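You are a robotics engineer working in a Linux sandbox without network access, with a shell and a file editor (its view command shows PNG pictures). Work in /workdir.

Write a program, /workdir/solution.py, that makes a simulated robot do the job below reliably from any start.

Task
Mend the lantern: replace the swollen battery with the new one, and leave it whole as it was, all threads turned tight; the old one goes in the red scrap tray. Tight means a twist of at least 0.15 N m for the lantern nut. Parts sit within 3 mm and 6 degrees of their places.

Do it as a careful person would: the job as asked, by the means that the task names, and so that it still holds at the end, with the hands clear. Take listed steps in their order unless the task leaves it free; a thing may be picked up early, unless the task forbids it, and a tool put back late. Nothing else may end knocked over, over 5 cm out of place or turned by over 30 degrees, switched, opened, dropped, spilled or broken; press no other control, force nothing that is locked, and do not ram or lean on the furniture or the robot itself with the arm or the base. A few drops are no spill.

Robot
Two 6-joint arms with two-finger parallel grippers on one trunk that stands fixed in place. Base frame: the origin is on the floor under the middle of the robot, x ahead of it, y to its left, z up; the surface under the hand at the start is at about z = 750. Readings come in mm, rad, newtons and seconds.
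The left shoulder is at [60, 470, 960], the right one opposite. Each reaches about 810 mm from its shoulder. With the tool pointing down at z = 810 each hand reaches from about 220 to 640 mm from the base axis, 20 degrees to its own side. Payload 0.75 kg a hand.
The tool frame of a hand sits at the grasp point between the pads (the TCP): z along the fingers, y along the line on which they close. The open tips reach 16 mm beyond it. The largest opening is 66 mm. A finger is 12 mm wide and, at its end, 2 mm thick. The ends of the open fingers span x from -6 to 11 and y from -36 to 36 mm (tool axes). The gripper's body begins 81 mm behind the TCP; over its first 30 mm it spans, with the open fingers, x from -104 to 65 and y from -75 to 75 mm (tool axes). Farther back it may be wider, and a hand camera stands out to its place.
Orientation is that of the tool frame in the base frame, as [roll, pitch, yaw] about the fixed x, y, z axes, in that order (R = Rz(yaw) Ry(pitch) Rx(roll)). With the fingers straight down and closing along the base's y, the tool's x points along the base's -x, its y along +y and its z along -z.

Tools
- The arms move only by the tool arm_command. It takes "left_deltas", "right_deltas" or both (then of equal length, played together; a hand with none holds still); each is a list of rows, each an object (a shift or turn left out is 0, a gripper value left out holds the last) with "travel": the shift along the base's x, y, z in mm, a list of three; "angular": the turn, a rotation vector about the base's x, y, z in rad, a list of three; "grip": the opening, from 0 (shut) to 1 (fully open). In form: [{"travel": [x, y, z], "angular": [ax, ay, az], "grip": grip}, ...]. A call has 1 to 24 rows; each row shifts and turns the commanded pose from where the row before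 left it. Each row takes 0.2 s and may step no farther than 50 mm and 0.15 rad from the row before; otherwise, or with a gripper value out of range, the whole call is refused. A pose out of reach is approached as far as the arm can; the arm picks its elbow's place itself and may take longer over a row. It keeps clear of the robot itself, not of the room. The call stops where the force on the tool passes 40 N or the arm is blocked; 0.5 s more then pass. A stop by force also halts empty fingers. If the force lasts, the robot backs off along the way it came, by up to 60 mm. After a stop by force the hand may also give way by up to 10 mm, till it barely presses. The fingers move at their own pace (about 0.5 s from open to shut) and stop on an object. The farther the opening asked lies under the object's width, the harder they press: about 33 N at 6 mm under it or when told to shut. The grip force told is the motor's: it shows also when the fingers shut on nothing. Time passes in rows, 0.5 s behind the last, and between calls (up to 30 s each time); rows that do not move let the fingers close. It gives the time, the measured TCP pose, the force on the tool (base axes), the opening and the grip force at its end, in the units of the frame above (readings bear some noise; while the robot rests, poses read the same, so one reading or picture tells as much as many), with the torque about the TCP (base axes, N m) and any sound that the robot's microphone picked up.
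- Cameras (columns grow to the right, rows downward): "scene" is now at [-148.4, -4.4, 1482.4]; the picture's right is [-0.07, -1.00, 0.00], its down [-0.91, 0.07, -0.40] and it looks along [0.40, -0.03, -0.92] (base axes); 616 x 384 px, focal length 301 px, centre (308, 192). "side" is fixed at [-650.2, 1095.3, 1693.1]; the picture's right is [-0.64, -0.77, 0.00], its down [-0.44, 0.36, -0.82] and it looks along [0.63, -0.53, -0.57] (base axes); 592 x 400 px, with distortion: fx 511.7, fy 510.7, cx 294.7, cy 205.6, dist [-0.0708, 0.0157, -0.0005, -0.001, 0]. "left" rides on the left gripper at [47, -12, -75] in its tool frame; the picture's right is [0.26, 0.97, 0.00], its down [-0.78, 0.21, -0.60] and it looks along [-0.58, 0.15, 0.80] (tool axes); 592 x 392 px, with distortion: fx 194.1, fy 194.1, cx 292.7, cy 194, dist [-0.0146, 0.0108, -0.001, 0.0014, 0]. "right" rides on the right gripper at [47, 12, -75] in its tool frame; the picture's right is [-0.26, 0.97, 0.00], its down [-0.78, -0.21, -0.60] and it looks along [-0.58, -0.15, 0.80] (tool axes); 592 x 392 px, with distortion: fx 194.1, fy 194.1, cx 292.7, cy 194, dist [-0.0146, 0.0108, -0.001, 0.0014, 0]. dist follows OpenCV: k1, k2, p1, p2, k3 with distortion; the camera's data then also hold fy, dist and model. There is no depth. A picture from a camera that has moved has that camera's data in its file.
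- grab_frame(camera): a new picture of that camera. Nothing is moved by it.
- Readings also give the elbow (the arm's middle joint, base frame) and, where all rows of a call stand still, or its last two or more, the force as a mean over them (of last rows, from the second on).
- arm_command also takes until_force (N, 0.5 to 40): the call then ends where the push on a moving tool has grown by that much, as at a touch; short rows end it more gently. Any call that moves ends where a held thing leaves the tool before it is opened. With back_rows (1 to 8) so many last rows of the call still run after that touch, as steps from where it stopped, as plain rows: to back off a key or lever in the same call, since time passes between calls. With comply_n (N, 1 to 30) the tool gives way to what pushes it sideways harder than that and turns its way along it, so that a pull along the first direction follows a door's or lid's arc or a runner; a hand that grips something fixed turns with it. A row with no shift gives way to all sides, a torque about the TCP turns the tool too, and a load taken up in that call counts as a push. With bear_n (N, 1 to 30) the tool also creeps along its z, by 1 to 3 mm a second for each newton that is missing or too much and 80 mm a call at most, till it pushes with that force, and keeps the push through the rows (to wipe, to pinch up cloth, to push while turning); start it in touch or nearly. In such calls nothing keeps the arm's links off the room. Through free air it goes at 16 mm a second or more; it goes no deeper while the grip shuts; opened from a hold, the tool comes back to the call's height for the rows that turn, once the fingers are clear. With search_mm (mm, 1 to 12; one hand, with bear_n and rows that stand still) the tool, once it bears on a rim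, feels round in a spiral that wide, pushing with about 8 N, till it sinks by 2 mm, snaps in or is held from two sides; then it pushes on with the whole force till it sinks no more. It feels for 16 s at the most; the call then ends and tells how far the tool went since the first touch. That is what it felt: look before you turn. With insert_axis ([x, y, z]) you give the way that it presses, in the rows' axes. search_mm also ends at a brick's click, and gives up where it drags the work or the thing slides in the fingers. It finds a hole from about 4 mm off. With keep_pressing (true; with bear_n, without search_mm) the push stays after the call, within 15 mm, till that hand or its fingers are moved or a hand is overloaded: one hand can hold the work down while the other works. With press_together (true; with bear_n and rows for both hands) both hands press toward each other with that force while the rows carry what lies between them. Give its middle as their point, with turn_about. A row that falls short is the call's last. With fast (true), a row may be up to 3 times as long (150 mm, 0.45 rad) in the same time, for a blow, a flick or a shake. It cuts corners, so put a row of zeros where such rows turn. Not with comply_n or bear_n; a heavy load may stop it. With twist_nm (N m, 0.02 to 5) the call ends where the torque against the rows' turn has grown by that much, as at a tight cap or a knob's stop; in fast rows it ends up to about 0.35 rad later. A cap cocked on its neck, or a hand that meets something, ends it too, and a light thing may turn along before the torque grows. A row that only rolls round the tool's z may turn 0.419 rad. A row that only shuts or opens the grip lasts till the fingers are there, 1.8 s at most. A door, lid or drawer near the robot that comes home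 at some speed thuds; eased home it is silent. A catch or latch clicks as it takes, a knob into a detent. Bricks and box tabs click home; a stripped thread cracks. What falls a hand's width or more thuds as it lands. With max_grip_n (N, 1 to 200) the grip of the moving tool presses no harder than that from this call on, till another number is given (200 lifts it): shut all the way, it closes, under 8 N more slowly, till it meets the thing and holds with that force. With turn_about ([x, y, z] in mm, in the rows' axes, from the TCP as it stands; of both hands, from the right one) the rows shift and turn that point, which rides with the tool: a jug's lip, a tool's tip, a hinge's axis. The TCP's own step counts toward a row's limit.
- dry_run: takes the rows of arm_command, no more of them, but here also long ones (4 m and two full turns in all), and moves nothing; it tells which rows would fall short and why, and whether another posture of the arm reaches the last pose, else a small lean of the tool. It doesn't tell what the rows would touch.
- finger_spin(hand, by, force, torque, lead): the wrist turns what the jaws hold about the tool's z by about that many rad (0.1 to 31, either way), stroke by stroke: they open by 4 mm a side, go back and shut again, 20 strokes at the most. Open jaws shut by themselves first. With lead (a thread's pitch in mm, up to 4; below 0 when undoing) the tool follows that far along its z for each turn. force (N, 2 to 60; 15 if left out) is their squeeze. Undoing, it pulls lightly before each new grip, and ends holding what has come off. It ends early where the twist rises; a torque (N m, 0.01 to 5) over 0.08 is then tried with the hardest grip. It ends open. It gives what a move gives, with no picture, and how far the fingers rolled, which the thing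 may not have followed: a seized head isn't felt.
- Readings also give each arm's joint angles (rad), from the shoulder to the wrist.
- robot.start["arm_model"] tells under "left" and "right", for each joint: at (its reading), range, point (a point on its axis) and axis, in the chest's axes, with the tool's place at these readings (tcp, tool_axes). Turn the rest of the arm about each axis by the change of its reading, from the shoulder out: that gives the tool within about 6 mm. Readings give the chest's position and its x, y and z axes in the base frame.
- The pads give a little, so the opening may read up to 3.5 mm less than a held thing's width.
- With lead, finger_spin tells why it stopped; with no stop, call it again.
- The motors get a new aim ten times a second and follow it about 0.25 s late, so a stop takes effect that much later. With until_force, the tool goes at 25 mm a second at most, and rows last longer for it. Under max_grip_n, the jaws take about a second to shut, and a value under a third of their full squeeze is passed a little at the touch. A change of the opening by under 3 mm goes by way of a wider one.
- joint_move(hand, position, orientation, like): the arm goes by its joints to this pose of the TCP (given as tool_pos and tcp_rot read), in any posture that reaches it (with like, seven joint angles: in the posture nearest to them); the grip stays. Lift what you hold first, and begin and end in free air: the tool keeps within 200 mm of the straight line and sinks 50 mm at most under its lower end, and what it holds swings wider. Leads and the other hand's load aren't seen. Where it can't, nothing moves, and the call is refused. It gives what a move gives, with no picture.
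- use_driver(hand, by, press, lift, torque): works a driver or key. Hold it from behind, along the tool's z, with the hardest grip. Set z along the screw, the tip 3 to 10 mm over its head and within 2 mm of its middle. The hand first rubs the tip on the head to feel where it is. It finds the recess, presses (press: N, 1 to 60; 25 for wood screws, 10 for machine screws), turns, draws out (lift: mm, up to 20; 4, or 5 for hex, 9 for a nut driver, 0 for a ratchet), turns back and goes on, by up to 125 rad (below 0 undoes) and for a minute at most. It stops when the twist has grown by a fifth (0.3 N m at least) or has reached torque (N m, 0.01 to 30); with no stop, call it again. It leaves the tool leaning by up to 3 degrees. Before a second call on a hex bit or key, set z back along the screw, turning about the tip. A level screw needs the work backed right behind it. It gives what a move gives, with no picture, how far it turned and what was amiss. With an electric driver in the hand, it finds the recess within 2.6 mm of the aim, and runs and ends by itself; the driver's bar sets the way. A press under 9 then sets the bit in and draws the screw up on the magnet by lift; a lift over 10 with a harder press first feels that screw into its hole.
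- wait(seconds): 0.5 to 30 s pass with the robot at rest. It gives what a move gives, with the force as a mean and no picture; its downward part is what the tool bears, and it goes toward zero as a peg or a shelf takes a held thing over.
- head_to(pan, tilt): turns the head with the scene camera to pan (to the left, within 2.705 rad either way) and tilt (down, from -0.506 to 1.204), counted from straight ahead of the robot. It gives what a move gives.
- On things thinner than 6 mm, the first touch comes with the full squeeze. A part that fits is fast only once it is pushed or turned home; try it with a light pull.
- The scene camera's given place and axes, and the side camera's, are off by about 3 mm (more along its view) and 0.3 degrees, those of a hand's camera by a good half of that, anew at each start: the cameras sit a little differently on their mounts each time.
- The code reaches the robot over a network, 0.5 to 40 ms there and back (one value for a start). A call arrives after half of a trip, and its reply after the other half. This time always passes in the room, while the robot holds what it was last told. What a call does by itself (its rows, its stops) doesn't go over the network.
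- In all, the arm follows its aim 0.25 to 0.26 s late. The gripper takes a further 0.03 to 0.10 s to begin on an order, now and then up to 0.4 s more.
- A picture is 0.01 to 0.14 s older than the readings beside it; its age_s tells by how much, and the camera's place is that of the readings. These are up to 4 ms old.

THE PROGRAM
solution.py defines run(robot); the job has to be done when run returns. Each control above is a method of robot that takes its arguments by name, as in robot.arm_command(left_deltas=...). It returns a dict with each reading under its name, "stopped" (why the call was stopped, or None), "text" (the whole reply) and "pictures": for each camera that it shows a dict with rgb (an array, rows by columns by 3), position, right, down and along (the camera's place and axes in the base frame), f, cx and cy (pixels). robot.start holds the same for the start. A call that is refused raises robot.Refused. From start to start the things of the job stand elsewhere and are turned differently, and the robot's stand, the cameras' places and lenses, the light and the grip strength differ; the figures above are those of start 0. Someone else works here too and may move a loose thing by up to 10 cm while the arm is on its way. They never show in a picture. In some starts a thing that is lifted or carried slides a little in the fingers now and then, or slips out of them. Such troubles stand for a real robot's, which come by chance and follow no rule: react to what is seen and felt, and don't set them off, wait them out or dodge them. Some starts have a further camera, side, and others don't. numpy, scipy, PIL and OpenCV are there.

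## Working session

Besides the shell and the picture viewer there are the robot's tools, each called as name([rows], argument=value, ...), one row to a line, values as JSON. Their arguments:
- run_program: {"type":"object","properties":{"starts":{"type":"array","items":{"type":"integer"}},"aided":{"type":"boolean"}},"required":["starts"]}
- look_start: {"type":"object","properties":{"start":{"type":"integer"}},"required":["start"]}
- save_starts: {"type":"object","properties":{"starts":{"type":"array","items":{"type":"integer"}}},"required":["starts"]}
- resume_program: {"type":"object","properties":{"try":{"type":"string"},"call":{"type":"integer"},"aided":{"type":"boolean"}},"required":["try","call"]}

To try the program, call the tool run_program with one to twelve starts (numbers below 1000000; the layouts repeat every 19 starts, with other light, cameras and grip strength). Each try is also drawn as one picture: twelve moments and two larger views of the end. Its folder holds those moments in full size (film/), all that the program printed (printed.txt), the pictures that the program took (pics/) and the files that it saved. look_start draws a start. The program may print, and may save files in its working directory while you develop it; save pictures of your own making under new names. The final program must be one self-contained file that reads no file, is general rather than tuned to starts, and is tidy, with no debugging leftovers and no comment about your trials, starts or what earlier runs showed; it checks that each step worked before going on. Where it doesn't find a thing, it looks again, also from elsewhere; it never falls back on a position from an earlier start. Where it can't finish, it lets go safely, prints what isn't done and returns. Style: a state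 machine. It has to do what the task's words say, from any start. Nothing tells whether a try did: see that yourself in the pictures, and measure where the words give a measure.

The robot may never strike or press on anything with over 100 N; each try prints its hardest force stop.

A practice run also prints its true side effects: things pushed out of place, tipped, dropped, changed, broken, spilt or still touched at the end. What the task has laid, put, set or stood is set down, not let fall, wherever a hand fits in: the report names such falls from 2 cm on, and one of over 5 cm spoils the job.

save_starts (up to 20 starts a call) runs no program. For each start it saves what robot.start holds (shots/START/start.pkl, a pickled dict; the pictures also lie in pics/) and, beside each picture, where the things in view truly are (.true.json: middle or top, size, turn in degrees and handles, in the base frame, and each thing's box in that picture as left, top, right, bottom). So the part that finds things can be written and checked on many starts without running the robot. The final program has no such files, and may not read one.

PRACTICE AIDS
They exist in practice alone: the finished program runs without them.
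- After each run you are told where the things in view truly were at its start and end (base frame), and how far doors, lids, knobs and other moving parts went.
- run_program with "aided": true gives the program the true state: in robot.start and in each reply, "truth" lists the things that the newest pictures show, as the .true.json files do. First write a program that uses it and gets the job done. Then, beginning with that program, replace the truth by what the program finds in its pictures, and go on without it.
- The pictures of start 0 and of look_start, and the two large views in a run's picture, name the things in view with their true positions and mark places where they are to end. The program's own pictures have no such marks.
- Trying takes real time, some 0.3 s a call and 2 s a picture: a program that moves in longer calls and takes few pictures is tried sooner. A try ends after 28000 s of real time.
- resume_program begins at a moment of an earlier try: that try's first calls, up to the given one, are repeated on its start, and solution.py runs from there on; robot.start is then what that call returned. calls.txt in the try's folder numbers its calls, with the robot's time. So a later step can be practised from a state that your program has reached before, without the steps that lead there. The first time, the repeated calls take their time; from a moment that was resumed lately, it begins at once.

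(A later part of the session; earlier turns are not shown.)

run_program(starts=[1141,1143,1149,1154,1156,1158,1152,1142,1150,1153,1157,1147])

```text
start 1141: the program ran to its end; ended at 765 s after 537 calls; force stops 0; side effects: none; picture: runs/040_start1141/film.png
truly, at the start (base frame, mm): lantern base middle [310.0, 65.0, 830.0], turned -45.0 degrees; new battery middle [395.0, 108.0, 788.0], turned 89.0 degrees; lantern deck middle [310.0, 66.0, 845.0], turned -45.0 degrees; lantern globe middle [310.0, 66.0, 864.0], turned -45.0 degrees; lantern nut middle [310.0, 66.0, 906.0], turned -45.0 degrees; red scrap tray inside top [365.0, -304.0, 754.0], turned -86.0 degrees; tweezers middle [479.0, -78.0, 755.0], turned 76.0 degrees; tweezer leaf middle [481.0, -91.0, 754.0], turned to -0.0 degrees (shut 0.0, open 4.0); blue repair board middle [326.0, 54.0, 754.0], turned -87.0 degrees; red scrap tray middle [365.0, -304.0, 765.0], turned -86.0 degrees; red probe lead middle [505.0, 12.0, 753.0]; red test probe middle [544.0, -4.0, 755.0], turned 97.0 degrees; red tester clip middle [534.0, 152.0, 755.0], turned -98.0 degrees; red probe plug middle [545.0, 124.0, 754.0], turned -98.0 degrees; black probe lead middle [546.0, 119.0, 754.0]; black tester clip middle [546.0, 210.0, 755.0], turned -56.0 degrees
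truly, at the end (base frame, mm): lantern base middle [304.0, 72.0, 830.0], turned -51.0 degrees; new battery middle [289.0, 93.0, 793.0], turned -51.0 degrees; lantern deck middle [305.0, 72.0, 845.0], turned -51.0 degrees; lantern globe middle [304.0, 72.0, 864.0], turned -51.0 degrees; lantern nut middle [305.0, 73.0, 906.0], turned 148.0 degrees; swollen battery middle [369.0, -303.0, 786.0], turned -176.0 degrees; red scrap tray inside top [365.0, -304.0, 754.0], turned -86.0 degrees; lantern leaflet middle [318.0, 501.0, 883.0], turned -92.0 degrees; red scrap tray middle [365.0, -304.0, 765.0], turned -86.0 degrees; iron strip switch middle [486.0, -575.0, 781.0], turned to -12.0 degrees (shut -12.0, open 12.0); short stand iron plug middle [487.0, -630.0, 801.0], turned 90.0 degrees; empty bulb housing middle [550.0, -322.0, 769.0], turned 71.0 degrees; spring stand iron plug middle [487.0, -690.0, 801.0], turned 90.0 degrees; green hook clip lead middle [571.0, 350.0, 752.0]
truly, parts that move: tweezer leaf turns from 0 (shut) to 4 (open) degrees: -0 at the start, -0 to -0 on the way, -0 at the end; iron strip switch turns from -12 (shut) to 12 (open) degrees: -12 at the start, -12 to -12 on the way, -12 at the end; pump release button slides from 0 (shut) to 3 (open) mm: -0 at the start, -0 to -0 on the way, -0 at the end
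fit_new_battery: the lantern deck has moved
The nut is on by 6.3 turns and tight with 0.34 N m.
The lantern is mended.

start 1143: the program ran to its end; ended at 347 s after 245 calls; force stops 0; side effects: none; picture: runs/040_start1143/film.png
truly, at the start (base frame, mm): lantern base middle [495.0, 166.0, 830.0], turned -85.0 degrees; new battery middle [512.0, 54.0, 788.0], turned -35.0 degrees; lantern deck middle [496.0, 166.0, 845.0], turned -85.0 degrees; lantern globe middle [496.0, 166.0, 864.0], turned -85.0 degrees; lantern nut middle [496.0, 166.0, 906.0], turned -85.0 degrees; red scrap tray inside top [464.0, -284.0, 754.0], turned -66.0 degrees; blue repair board middle [452.0, 48.0, 754.0], turned -90.0 degrees; lantern leaflet middle [449.0, 533.0, 883.0], turned -89.0 degrees; red scrap tray middle [464.0, -284.0, 765.0], turned -66.0 degrees; tweezers middle [629.0, -78.0, 755.0], turned 76.0 degrees; tweezer leaf middle [631.0, -91.0, 754.0], turned to -0.0 degrees (shut 0.0, open 4.0); black tester clip middle [696.0, 209.0, 755.0], turned -56.0 degrees; driver chip middle [633.0, 30.0, 751.0], turned -50.0 degrees; red tester clip middle [684.0, 152.0, 755.0], turned -98.0 degrees; black crocodile clip middle [623.0, 461.0, 754.0], turned 176.0 degrees; red probe lead middle [655.0, 12.0, 753.0]
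truly, at the end (base frame, mm): lantern base middle [494.0, 163.0, 830.0], turned -84.0 degrees; new battery middle [512.0, 53.0, 788.0], turned -35.0 degrees; lantern deck middle [452.0, -23.0, 795.0], turned -135.0 degrees; lantern globe middle [412.0, 186.0, 790.0], turned -45.0 degrees; lantern nut middle [404.0, 78.0, 764.0], turned -62.0 degrees; swollen battery middle [492.0, 189.0, 793.0], turned -84.0 degrees; red scrap tray inside top [464.0, -284.0, 754.0], turned -66.0 degrees; lantern leaflet middle [449.0, 533.0, 883.0], turned -89.0 degrees; red scrap tray middle [464.0, -284.0, 765.0], turned -66.0 degrees
truly, parts that move: tweezer leaf turns from 0 (shut) to 4 (open) degrees: -0 at the start, -0 to -0 on the way, -0 at the end
scrap_old_battery: the left arm did not get there: stopped in row 9 (left hand): the held thing left the tool; the commanded pose is now the measured one
scrap_old_battery: no arm can bring the swollen battery to a free spot
scrap_old_battery: no arm can bring the swollen battery to a free spot
scrap_old_battery: no arm can bring the swollen battery to a free spot
scrap_old_battery: no arm can bring the swollen battery to a free spot
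scrap_old_battery: no arm can bring the swollen battery to a free spot
scrap_old_battery: no arm can bring the swollen battery to a free spot
scrap_old_battery: no arm can bring the swollen battery to a free spot
Not done: scrap old battery, and all that follows it.

start 1149: the program ran to its end; ended at 837 s after 618 calls; force stops 0; side effects: none; picture: runs/040_start1149/film.png
truly, at the start (base frame, mm): lantern base middle [402.0, 45.0, 830.0], turned -56.0 degrees; new battery middle [368.0, -116.0, 788.0], turned 0.0 degrees; lantern deck middle [403.0, 46.0, 845.0], turned -56.0 degrees; lantern globe middle [403.0, 46.0, 864.0], turned -56.0 degrees; lantern nut middle [403.0, 46.0, 906.0], turned -56.0 degrees; red scrap tray inside top [443.0, -321.0, 754.0], turned -74.0 degrees; red scrap tray middle [443.0, -321.0, 765.0], turned -74.0 degrees; blue repair board middle [425.0, 4.0, 754.0], turned -90.0 degrees; tweezers middle [579.0, -128.0, 755.0], turned 76.0 degrees; tweezer leaf middle [581.0, -141.0, 754.0], turned to -0.0 degrees (shut 0.0, open 4.0); red probe lead middle [605.0, -38.0, 753.0]; red test probe middle [644.0, -54.0, 755.0], turned 97.0 degrees; empty bulb housing middle [650.0, -372.0, 769.0], turned 71.0 degrees; desoldering pump middle [706.0, -275.0, 763.0], turned -173.0 degrees
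truly, at the end (base frame, mm): lantern base middle [390.0, 54.0, 830.0], turned -55.0 degrees; new battery middle [376.0, 77.0, 793.0], turned -55.0 degrees; lantern deck middle [391.0, 55.0, 845.0], turned -55.0 degrees; lantern globe middle [391.0, 54.0, 864.0], turned -57.0 degrees; lantern nut middle [391.0, 55.0, 906.0], turned 89.0 degrees; swollen battery middle [446.0, -321.0, 786.0], turned -164.0 degrees; red scrap tray inside top [443.0, -321.0, 754.0], turned -74.0 degrees; lantern leaflet middle [428.0, 474.0, 883.0], turned -88.0 degrees; red scrap tray middle [443.0, -321.0, 765.0], turned -74.0 degrees; black crocodile clip middle [573.0, 411.0, 754.0], turned 176.0 degrees
truly, parts that move: tweezer leaf turns from 0 (shut) to 4 (open) degrees: -0 at the start, -0 to -0 on the way, -0 at the end; iron strip switch turns from -12 (shut) to 12 (open) degrees: -12 at the start, -12 to -12 on the way, -12 at the end; pump release button slides from 0 (shut) to 3 (open) mm: -0 at the start, -0 to -0 on the way, -0 at the end
fit_globe: the lantern globe is not where it was
The nut is on by 6.4 turns and tight with 0.21 N m.
The lantern is mended.

start 1154: the program ran to its end; ended at 961 s after 709 calls; force stops 0; side effects: none; picture: runs/040_start1154/film.png
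truly, at the start (base frame, mm): lantern base middle [457.0, 59.0, 830.0], turned -99.0 degrees; new battery middle [462.0, -61.0, 788.0], turned 97.0 degrees; lantern deck middle [458.0, 58.0, 845.0], turned -99.0 degrees; lantern globe middle [458.0, 58.0, 864.0], turned -99.0 degrees; lantern nut middle [458.0, 58.0, 906.0], turned -99.0 degrees; red scrap tray inside top [447.0, -250.0, 754.0], turned -106.0 degrees; red scrap tray middle [447.0, -250.0, 765.0], turned -106.0 degrees; blue repair board middle [463.0, 55.0, 754.0], turned -93.0 degrees; tweezers middle [629.0, -78.0, 755.0], turned 76.0 degrees; tweezer leaf middle [631.0, -91.0, 754.0], turned to -0.0 degrees (shut 0.0, open 4.0); lantern leaflet middle [456.0, 505.0, 883.0], turned -93.0 degrees; driver chip middle [633.0, 30.0, 751.0], turned -50.0 degrees
truly, at the end (base frame, mm): lantern base middle [415.0, 88.0, 830.0], turned -95.0 degrees; new battery middle [419.0, 114.0, 793.0], turned -95.0 degrees; lantern deck middle [416.0, 88.0, 845.0], turned -95.0 degrees; lantern globe middle [416.0, 88.0, 864.0], turned -97.0 degrees; lantern nut middle [416.0, 88.0, 906.0], turned 143.0 degrees; swollen battery middle [449.0, -248.0, 786.0], turned -151.0 degrees; red scrap tray inside top [448.0, -250.0, 754.0], turned -106.0 degrees; lantern leaflet middle [456.0, 505.0, 883.0], turned -93.0 degrees; red scrap tray middle [448.0, -250.0, 765.0], turned -106.0 degrees
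truly, parts that move: tweezer leaf turns from 0 (shut) to 4 (open) degrees: -0 at the start, -0 to -0 on the way, -0 at the end
start_nut: the nut is out of reach
The nut is on by 6.4 turns and tight with 0.24 N m.
set_back: the left arm did not get there: stopped in row 13 (left hand): the held thing left the tool; the commanded pose is now the measured one
The lantern is mended.

start 1156: the program ran to its end; ended at 771 s after 561 calls; force stops 0; side effects: none; picture: runs/040_start1156/film.png
truly, at the start (base frame, mm): lantern base middle [312.0, 57.0, 830.0], turned -117.0 degrees; new battery middle [356.0, -103.0, 788.0], turned -79.0 degrees; lantern deck middle [313.0, 57.0, 845.0], turned -117.0 degrees; lantern globe middle [313.0, 57.0, 864.0], turned -117.0 degrees; lantern nut middle [313.0, 57.0, 906.0], turned -117.0 degrees; red scrap tray inside top [334.0, -334.0, 754.0], turned -69.0 degrees; blue repair board middle [317.0, -2.0, 754.0], turned -89.0 degrees; tweezers middle [479.0, -128.0, 755.0], turned 76.0 degrees; tweezer leaf middle [481.0, -141.0, 754.0], turned to -0.0 degrees (shut 0.0, open 4.0); red scrap tray middle [334.0, -334.0, 765.0], turned -69.0 degrees; red probe lead middle [505.0, -38.0, 753.0]; red test probe middle [544.0, -54.0, 755.0], turned 97.0 degrees; thread seal tape spool middle [611.0, -80.0, 763.0], turned -90.0 degrees; amber screwdriver middle [614.0, -7.0, 757.0], turned -151.0 degrees; lantern leaflet middle [318.0, 452.0, 883.0], turned -89.0 degrees; bridge rectifier middle [612.0, -140.0, 752.0], turned -98.0 degrees
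truly, at the end (base frame, mm): lantern base middle [306.0, 67.0, 830.0], turned -122.0 degrees; new battery middle [320.0, 89.0, 793.0], turned -122.0 degrees; lantern deck middle [306.0, 66.0, 845.0], turned -122.0 degrees; lantern globe middle [306.0, 66.0, 864.0], turned -121.0 degrees; lantern nut middle [307.0, 66.0, 906.0], turned 83.0 degrees; swollen battery middle [339.0, -333.0, 786.0], turned -2.0 degrees; red scrap tray inside top [334.0, -334.0, 754.0], turned -69.0 degrees; lantern leaflet middle [318.0, 452.0, 883.0], turned -89.0 degrees; red scrap tray middle [334.0, -334.0, 765.0], turned -69.0 degrees; black crocodile clip middle [473.0, 411.0, 754.0], turned 176.0 degrees; green hook clip middle [489.0, 455.0, 753.0], turned 99.0 degrees; yellow hook clip middle [501.0, 457.0, 753.0], turned 96.0 degrees; bulb diffuser middle [495.0, 562.0, 768.0], turned -90.0 degrees; red hook clip middle [515.0, 446.0, 753.0], turned 103.0 degrees; usb lead socket middle [527.0, 474.0, 754.0], turned 95.0 degrees; iron strip switch middle [486.0, -625.0, 781.0], turned to -12.0 degrees (shut -12.0, open 12.0)
truly, parts that move: tweezer leaf turns from 0 (shut) to 4 (open) degrees: -0 at the start, -0 to -0 on the way, -0 at the end; iron strip switch turns from -12 (shut) to 12 (open) degrees: -12 at the start, -12 to -12 on the way, -12 at the end; pump release button slides from 0 (shut) to 3 (open) mm: -0 at the start, -0 to -0 on the way, -0 at the end
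The nut is on by 6.3 turns and tight with 0.31 N m.
The lantern is mended.

start 1158: the program ran to its end; ended at 791 s after 584 calls; force stops 0; side effects: none; picture: runs/040_start1158/film.png
truly, at the start (base frame, mm): lantern base middle [297.0, 112.0, 830.0], turned -113.0 degrees; new battery middle [318.0, 221.0, 788.0], turned 108.0 degrees; lantern deck middle [298.0, 111.0, 845.0], turned -113.0 degrees; lantern globe middle [298.0, 111.0, 864.0], turned -113.0 degrees; lantern nut middle [298.0, 111.0, 906.0], turned -113.0 degrees; red scrap tray inside top [403.0, -157.0, 754.0], turned -86.0 degrees; red scrap tray middle [403.0, -157.0, 765.0], turned -86.0 degrees; tweezers middle [479.0, 22.0, 755.0], turned 76.0 degrees; tweezer leaf middle [481.0, 9.0, 754.0], turned to -0.0 degrees (shut 0.0, open 4.0); blue repair board middle [322.0, 155.0, 754.0], turned -88.0 degrees; driver chip middle [483.0, 130.0, 751.0], turned -50.0 degrees; red probe lead middle [505.0, 112.0, 753.0]; red test probe middle [544.0, 96.0, 755.0], turned 97.0 degrees; empty bulb housing middle [550.0, -222.0, 769.0], turned 71.0 degrees; desoldering pump middle [606.0, -125.0, 763.0], turned -173.0 degrees; thread seal tape spool middle [611.0, 70.0, 763.0], turned -90.0 degrees
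truly, at the end (base frame, mm): lantern base middle [290.0, 119.0, 830.0], turned -119.0 degrees; new battery middle [304.0, 141.0, 793.0], turned -120.0 degrees; lantern deck middle [291.0, 119.0, 845.0], turned -120.0 degrees; lantern globe middle [291.0, 119.0, 864.0], turned -121.0 degrees; lantern nut middle [291.0, 119.0, 906.0], turned 113.0 degrees; swollen battery middle [405.0, -154.0, 786.0], turned -131.0 degrees; red scrap tray inside top [403.0, -157.0, 754.0], turned -86.0 degrees; lantern leaflet middle [316.0, 598.0, 883.0], turned -91.0 degrees; short stand iron plug middle [487.0, -530.0, 801.0], turned 90.0 degrees; iron strip switch middle [486.0, -475.0, 781.0], turned to -12.0 degrees (shut -12.0, open 12.0); spring stand iron plug middle [487.0, -590.0, 801.0], turned 90.0 degrees; green hook clip middle [489.0, 605.0, 753.0], turned 99.0 degrees; yellow hook clip middle [501.0, 607.0, 753.0], turned 96.0 degrees; red hook clip middle [515.0, 596.0, 753.0], turned 103.0 degrees; green hook clip lead middle [571.0, 450.0, 752.0]; blue repair board middle [322.0, 154.0, 754.0], turned -88.0 degrees
truly, parts that move: tweezer leaf turns from 0 (shut) to 4 (open) degrees: -0 at the start, -0 to -0 on the way, -0 at the end; iron strip switch turns from -12 (shut) to 12 (open) degrees: -12 at the start, -12 to -12 on the way, -12 at the end; pump plunger slides from 0 (shut) to 40 (open) mm: -0 at the start, -0 to -0 on the way, -0 at the end
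fit_new_battery: the goal has moved
The nut is on by 6.4 turns and tight with 0.28 N m.
The lantern is mended.

start 1152: the program ran to its end; ended at 710 s after 519 calls; force stops 0; side effects: none; picture: runs/040_start1152/film.png
truly, at the start (base frame, mm): lantern base middle [487.0, 114.0, 830.0], turned -81.0 degrees; new battery middle [524.0, 262.0, 788.0], turned -149.0 degrees; lantern deck middle [488.0, 114.0, 845.0], turned -81.0 degrees; lantern globe middle [488.0, 114.0, 864.0], turned -81.0 degrees; lantern nut middle [488.0, 114.0, 906.0], turned -81.0 degrees; red scrap tray inside top [522.0, -200.0, 754.0], turned -84.0 degrees; blue repair board middle [480.0, 147.0, 754.0], turned -92.0 degrees; red scrap tray middle [522.0, -200.0, 765.0], turned -84.0 degrees
truly, at the end (base frame, mm): lantern base middle [480.0, 118.0, 830.0], turned -86.0 degrees; new battery middle [478.0, 144.0, 793.0], turned -86.0 degrees; lantern deck middle [481.0, 118.0, 845.0], turned -85.0 degrees; lantern globe middle [480.0, 117.0, 864.0], turned -87.0 degrees; lantern nut middle [481.0, 118.0, 906.0], turned 77.0 degrees; swollen battery middle [524.0, -199.0, 786.0], turned -152.0 degrees; red scrap tray inside top [522.0, -200.0, 754.0], turned -84.0 degrees; lantern leaflet middle [473.0, 593.0, 883.0], turned -91.0 degrees
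truly, parts that move: tweezer leaf turns from 0 (shut) to 4 (open) degrees: -0 at the start, -0 to -0 on the way, -0 at the end; iron strip switch turns from -12 (shut) to 12 (open) degrees: -12 at the start, -12 to -12 on the way, -12 at the end; pump release button slides from 0 (shut) to 3 (open) mm: -0 at the start, -0 to -0 on the way, -0 at the end
The nut is on by 6.3 turns and tight with 0.26 N m.
The lantern is mended.

start 1142: the program ran to its end; ended at 717 s after 541 calls; force stops 0; side effects: none; picture: runs/040_start1142/film.png
truly, at the start (base frame, mm): lantern base middle [352.0, 116.0, 830.0], turned -62.0 degrees; new battery middle [365.0, 225.0, 788.0], turned -45.0 degrees; lantern deck middle [353.0, 117.0, 845.0], turned -62.0 degrees; lantern globe middle [353.0, 117.0, 864.0], turned -62.0 degrees; lantern nut middle [353.0, 117.0, 906.0], turned -62.0 degrees; red scrap tray inside top [377.0, -139.0, 754.0], turned -97.0 degrees; red scrap tray middle [377.0, -139.0, 765.0], turned -97.0 degrees; blue repair board middle [328.0, 162.0, 754.0], turned -87.0 degrees; tweezers middle [479.0, 22.0, 755.0], turned 76.0 degrees; tweezer leaf middle [481.0, 9.0, 754.0], turned to -0.0 degrees (shut 0.0, open 4.0); driver chip middle [483.0, 130.0, 751.0], turned -50.0 degrees; red tester clip middle [534.0, 252.0, 755.0], turned -98.0 degrees; red probe plug middle [545.0, 224.0, 754.0], turned -98.0 degrees; black probe lead middle [546.0, 219.0, 754.0]; black tester clip middle [546.0, 309.0, 755.0], turned -56.0 degrees; red probe lead middle [505.0, 112.0, 753.0]
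truly, at the end (base frame, mm): lantern base middle [345.0, 124.0, 830.0], turned -67.0 degrees; new battery middle [336.0, 148.0, 793.0], turned -67.0 degrees; lantern deck middle [346.0, 124.0, 845.0], turned -67.0 degrees; lantern globe middle [346.0, 124.0, 864.0], turned -67.0 degrees; lantern nut middle [346.0, 124.0, 906.0], turned 130.0 degrees; swollen battery middle [379.0, -137.0, 786.0], turned -142.0 degrees; red scrap tray inside top [377.0, -139.0, 754.0], turned -97.0 degrees; lantern leaflet middle [305.0, 608.0, 883.0], turned -89.0 degrees; short stand iron plug middle [487.0, -530.0, 801.0], turned 90.0 degrees; iron strip switch middle [486.0, -475.0, 781.0], turned to -12.0 degrees (shut -12.0, open 12.0); spring stand iron plug middle [487.0, -590.0, 801.0], turned 90.0 degrees; black crocodile clip middle [473.0, 561.0, 754.0], turned 176.0 degrees; green hook clip middle [489.0, 605.0, 753.0], turned 99.0 degrees; yellow hook clip middle [501.0, 607.0, 753.0], turned 96.0 degrees; red hook clip middle [515.0, 596.0, 753.0], turned 103.0 degrees; black tester clip middle [546.0, 309.0, 755.0], turned -56.0 degrees
truly, parts that move: tweezer leaf turns from 0 (shut) to 4 (open) degrees: -0 at the start, -0 to -0 on the way, -0 at the end; iron strip switch turns from -12 (shut) to 12 (open) degrees: -12 at the start, -12 to -12 on the way, -12 at the end
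The nut is on by 6.3 turns and tight with 0.24 N m.
The lantern is mended.

start 1150: the program ran to its end; ended at 745 s after 556 calls; force stops 0; side effects: none; picture: runs/040_start1150/film.png
truly, at the start (base frame, mm): lantern base middle [330.0, 27.0, 830.0], turned -55.0 degrees; new battery middle [338.0, -113.0, 788.0], turned -135.0 degrees; lantern deck middle [331.0, 28.0, 845.0], turned -55.0 degrees; lantern globe middle [331.0, 28.0, 864.0], turned -55.0 degrees; lantern nut middle [331.0, 28.0, 906.0], turned -55.0 degrees; red scrap tray inside top [284.0, -285.0, 754.0], turned -80.0 degrees; blue repair board middle [334.0, 59.0, 754.0], turned -89.0 degrees; driver chip middle [483.0, 30.0, 751.0], turned -50.0 degrees; red scrap tray middle [284.0, -285.0, 765.0], turned -80.0 degrees; red probe lead middle [505.0, 12.0, 753.0]; red tester clip middle [534.0, 152.0, 755.0], turned -98.0 degrees; black probe lead middle [546.0, 119.0, 754.0]; red probe plug middle [545.0, 124.0, 754.0], turned -98.0 degrees; faulty led board middle [587.0, 112.0, 778.0], turned -104.0 degrees; tweezers middle [479.0, -78.0, 755.0], turned 76.0 degrees; tweezer leaf middle [481.0, -91.0, 754.0], turned to -0.0 degrees (shut 0.0, open 4.0)
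truly, at the end (base frame, mm): lantern base middle [326.0, 31.0, 830.0], turned -56.0 degrees; new battery middle [312.0, 53.0, 793.0], turned -56.0 degrees; lantern deck middle [326.0, 31.0, 845.0], turned -56.0 degrees; lantern globe middle [327.0, 31.0, 864.0], turned -56.0 degrees; lantern nut middle [327.0, 32.0, 906.0], turned 166.0 degrees; swollen battery middle [287.0, -285.0, 786.0], turned 32.0 degrees; red scrap tray inside top [284.0, -285.0, 754.0], turned -80.0 degrees; lantern leaflet middle [323.0, 508.0, 883.0], turned -93.0 degrees; red scrap tray middle [284.0, -285.0, 765.0], turned -80.0 degrees; black crocodile clip middle [473.0, 461.0, 754.0], turned 176.0 degrees; iron strip switch middle [486.0, -575.0, 781.0], turned to -12.0 degrees (shut -12.0, open 12.0); green hook clip middle [489.0, 505.0, 753.0], turned 99.0 degrees; short stand iron plug middle [487.0, -630.0, 801.0], turned 90.0 degrees; yellow hook clip middle [501.0, 507.0, 753.0], turned 96.0 degrees; red hook clip middle [515.0, 496.0, 753.0], turned 103.0 degrees; usb lead socket middle [527.0, 524.0, 754.0], turned 95.0 degrees
truly, parts that move: tweezer leaf turns from 0 (shut) to 4 (open) degrees: -0 at the start, -0 to -0 on the way, -0 at the end; iron strip switch turns from -12 (shut) to 12 (open) degrees: -12 at the start, -12 to -12 on the way, -12 at the end; pump release button slides from 0 (shut) to 3 (open) mm: -0 at the start, -0 to -0 on the way, -0 at the end
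The nut is on by 6.3 turns and tight with 0.29 N m.
The lantern is mended.

start 1153: the program ran to its end; ended at 727 s after 536 calls; force stops 0; side effects: none; picture: runs/040_start1153/film.png
truly, at the start (base frame, mm): lantern base middle [315.0, 81.0, 830.0], turned -141.0 degrees; new battery middle [307.0, -29.0, 788.0], turned -66.0 degrees; lantern deck middle [316.0, 80.0, 845.0], turned -141.0 degrees; lantern globe middle [316.0, 80.0, 864.0], turned -141.0 degrees; lantern nut middle [316.0, 80.0, 906.0], turned -141.0 degrees; red scrap tray inside top [394.0, -203.0, 754.0], turned -97.0 degrees; blue repair board middle [323.0, 117.0, 754.0], turned -90.0 degrees; red scrap tray middle [394.0, -203.0, 765.0], turned -97.0 degrees; tweezers middle [479.0, -28.0, 755.0], turned 76.0 degrees; tweezer leaf middle [481.0, -41.0, 754.0], turned to -0.0 degrees (shut 0.0, open 4.0); driver chip middle [483.0, 80.0, 751.0], turned -50.0 degrees; red probe lead middle [505.0, 62.0, 753.0]; red tester clip middle [534.0, 202.0, 755.0], turned -98.0 degrees; black probe lead middle [546.0, 169.0, 754.0]; red probe plug middle [545.0, 174.0, 754.0], turned -98.0 degrees; black tester clip middle [546.0, 260.0, 755.0], turned -56.0 degrees
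truly, at the end (base frame, mm): lantern base middle [312.0, 87.0, 830.0], turned -144.0 degrees; new battery middle [334.0, 101.0, 793.0], turned -144.0 degrees; lantern deck middle [312.0, 86.0, 845.0], turned -144.0 degrees; lantern globe middle [313.0, 86.0, 864.0], turned -144.0 degrees; lantern nut middle [312.0, 86.0, 906.0], turned 55.0 degrees; swollen battery middle [407.0, -204.0, 786.0], turned 38.0 degrees; red scrap tray inside top [394.0, -203.0, 754.0], turned -97.0 degrees; lantern leaflet middle [312.0, 556.0, 883.0], turned -91.0 degrees; short stand iron plug middle [487.0, -580.0, 801.0], turned 90.0 degrees; iron strip switch middle [486.0, -525.0, 781.0], turned to -12.0 degrees (shut -12.0, open 12.0); black crocodile clip middle [473.0, 511.0, 754.0], turned 176.0 degrees; spring stand iron plug middle [487.0, -640.0, 801.0], turned 90.0 degrees; green hook clip middle [489.0, 555.0, 753.0], turned 99.0 degrees; yellow hook clip middle [501.0, 557.0, 753.0], turned 96.0 degrees; red scrap tray middle [394.0, -203.0, 765.0], turned -97.0 degrees; red hook clip middle [515.0, 546.0, 753.0], turned 103.0 degrees
truly, parts that move: tweezer leaf turns from 0 (shut) to 4 (open) degrees: -0 at the start, -0 to -0 on the way, -0 at the end; iron strip switch turns from -12 (shut) to 12 (open) degrees: -12 at the start, -12 to -12 on the way, -12 at the end; pump release button slides from 0 (shut) to 3 (open) mm: -0 at the start, -0 to -0 on the way, -0 at the end
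fit_deck: the lantern deck is not where it was
The nut is on by 6.2 turns and tight with 0.27 N m.
The lantern is mended.

start 1157: the program ran to its end; ended at 729 s after 519 calls; force stops 0; side effects: none; picture: runs/040_start1157/film.png
truly, at the start (base frame, mm): lantern base middle [341.0, 246.0, 830.0], turned -112.0 degrees; new battery middle [367.0, 24.0, 789.0], turned -15.0 degrees; lantern deck middle [342.0, 245.0, 845.0], turned -112.0 degrees; lantern globe middle [342.0, 245.0, 864.0], turned -112.0 degrees; lantern nut middle [342.0, 245.0, 906.0], turned -112.0 degrees; red scrap tray inside top [385.0, -129.0, 754.0], turned -98.0 degrees; red scrap tray middle [385.0, -129.0, 765.0], turned -98.0 degrees; blue repair board middle [353.0, 210.0, 754.0], turned -90.0 degrees; tweezers middle [529.0, 72.0, 755.0], turned 76.0 degrees; lantern leaflet middle [351.0, 654.0, 883.0], turned -92.0 degrees; tweezer leaf middle [531.0, 59.0, 754.0], turned to -0.0 degrees (shut 0.0, open 4.0); red probe lead middle [555.0, 162.0, 753.0]; black tester clip middle [596.0, 360.0, 755.0], turned -56.0 degrees; red tester clip middle [584.0, 302.0, 755.0], turned -98.0 degrees; red test probe middle [594.0, 146.0, 755.0], turned 97.0 degrees; red probe plug middle [595.0, 274.0, 754.0], turned -98.0 degrees
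truly, at the end (base frame, mm): lantern base middle [333.0, 246.0, 830.0], turned -115.0 degrees; new battery middle [345.0, 270.0, 793.0], turned -115.0 degrees; lantern deck middle [334.0, 246.0, 845.0], turned -115.0 degrees; lantern globe middle [334.0, 246.0, 864.0], turned -115.0 degrees; lantern nut middle [334.0, 246.0, 906.0], turned 107.0 degrees; swollen battery middle [387.0, -128.0, 786.0], turned -143.0 degrees; red scrap tray inside top [385.0, -129.0, 754.0], turned -98.0 degrees; lantern leaflet middle [351.0, 654.0, 883.0], turned -92.0 degrees; short stand iron plug middle [537.0, -480.0, 801.0], turned 90.0 degrees; spring stand iron plug middle [537.0, -540.0, 801.0], turned 90.0 degrees; iron strip switch middle [536.0, -425.0, 781.0], turned to -12.0 degrees (shut -12.0, open 12.0); blue repair board middle [353.0, 210.0, 754.0], turned -90.0 degrees
truly, parts that move: tweezer leaf turns from 0 (shut) to 4 (open) degrees: -0 at the start, -0 to -0 on the way, -0 at the end; iron strip switch turns from -12 (shut) to 12 (open) degrees: -12 at the start, -12 to -12 on the way, -12 at the end; pump release button slides from 0 (shut) to 3 (open) mm: -0 at the start, -0 to -0 on the way, -0 at the end
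The nut is on by 6.3 turns and tight with 0.30 N m.
The lantern is mended.

start 1147: the program ran to its end; ended at 717 s after 536 calls; force stops 0; side effects: none; picture: runs/040_start1147/film.png
truly, at the start (base frame, mm): lantern base middle [366.0, 134.0, 830.0], turned -82.0 degrees; new battery middle [497.0, 258.0, 788.0], turned 24.0 degrees; lantern deck middle [367.0, 134.0, 845.0], turned -82.0 degrees; lantern globe middle [367.0, 134.0, 864.0], turned -82.0 degrees; lantern nut middle [367.0, 134.0, 906.0], turned -82.0 degrees; red scrap tray inside top [475.0, -197.0, 754.0], turned -82.0 degrees; blue repair board middle [419.0, 146.0, 754.0], turned -90.0 degrees; red tester clip middle [634.0, 252.0, 755.0], turned -98.0 degrees; black tester clip middle [646.0, 310.0, 755.0], turned -56.0 degrees; driver chip middle [583.0, 130.0, 751.0], turned -50.0 degrees; red probe plug middle [645.0, 224.0, 754.0], turned -98.0 degrees; black probe lead middle [646.0, 219.0, 754.0]; red scrap tray middle [475.0, -197.0, 765.0], turned -82.0 degrees; black probe plug middle [674.0, 298.0, 754.0], turned -56.0 degrees; red probe lead middle [605.0, 112.0, 753.0]; faulty led board middle [687.0, 212.0, 778.0], turned -104.0 degrees
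truly, at the end (base frame, mm): lantern base middle [357.0, 142.0, 830.0], turned -88.0 degrees; new battery middle [357.0, 169.0, 793.0], turned -88.0 degrees; lantern deck middle [358.0, 142.0, 845.0], turned -88.0 degrees; lantern globe middle [358.0, 142.0, 864.0], turned -87.0 degrees; lantern nut middle [358.0, 142.0, 906.0], turned 130.0 degrees; swollen battery middle [479.0, -195.0, 786.0], turned -151.0 degrees; red scrap tray inside top [476.0, -197.0, 754.0], turned -82.0 degrees; lantern leaflet middle [413.0, 630.0, 883.0], turned -93.0 degrees; short stand iron plug middle [587.0, -530.0, 801.0], turned 90.0 degrees; iron strip switch middle [586.0, -475.0, 781.0], turned to -12.0 degrees (shut -12.0, open 12.0); spring stand iron plug middle [587.0, -590.0, 801.0], turned 90.0 degrees; red scrap tray middle [476.0, -197.0, 765.0], turned -82.0 degrees
truly, parts that move: iron strip switch turns from -12 (shut) to 12 (open) degrees: -12 at the start, -12 to -12 on the way, -12 at the end; tweezer leaf turns from 0 (shut) to 4 (open) degrees: -0 at the start, -0 to -0 on the way, -0 at the end; pump release button slides from 0 (shut) to 3 (open) mm: -0 at the start, -0 to -0 on the way, -0 at the end
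The nut is on by 6.3 turns and tight with 0.28 N m.
The lantern is mended.
```

```bash
cd /workdir; ls; ls runs | tail -15; wc -l src/*; cat runs/040_start1143/printed.txt; cat runs/040_start1154/printed.txt
```

```text
dev
pics
runs
shots
solution.py
src
src_v1
src_v10
src_v10a
src_v11
src_v2
src_v3
src_v4
src_v5
src_v6
src_v7
src_v8
src_v9
start0
tools.py
v
038_start845
038_start956
039_start195
040_start1141
040_start1142
040_start1143
040_start1147
040_start1149
040_start1150
040_start1152
040_start1153
040_start1154
040_start1156
040_start1157
040_start1158
  182 src/a_geom.py
  105 src/b_picture.py
  112 src/c_shapes.py
  356 src/d_world.py
  253 src/e_arm.py
  188 src/f_plan.py
  331 src/g_hands.py
  415 src/h_job.py
 1942 total
scrap_old_battery: the left arm did not get there: stopped in row 9 (left hand): the held thing left the tool; the commanded pose is now the measured one
scrap_old_battery: no arm can bring the swollen battery to a free spot
scrap_old_battery: no arm can bring the swollen battery to a free spot
scrap_old_battery: no arm can bring the swollen battery to a free spot
scrap_old_battery: no arm can bring the swollen battery to a free spot
scrap_old_battery: no arm can bring the swollen battery to a free spot
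scrap_old_battery: no arm can bring the swollen battery to a free spot
scrap_old_battery: no arm can bring the swollen battery to a free spot
Not done: scrap old battery, and all that follows it.
start_nut: the nut is out of reach
The nut is on by 6.4 turns and tight with 0.24 N m.
set_back: the left arm did not get there: stopped in row 13 (left hand): the held thing left the tool; the commanded pose is now the measured one
The lantern is mended.
```

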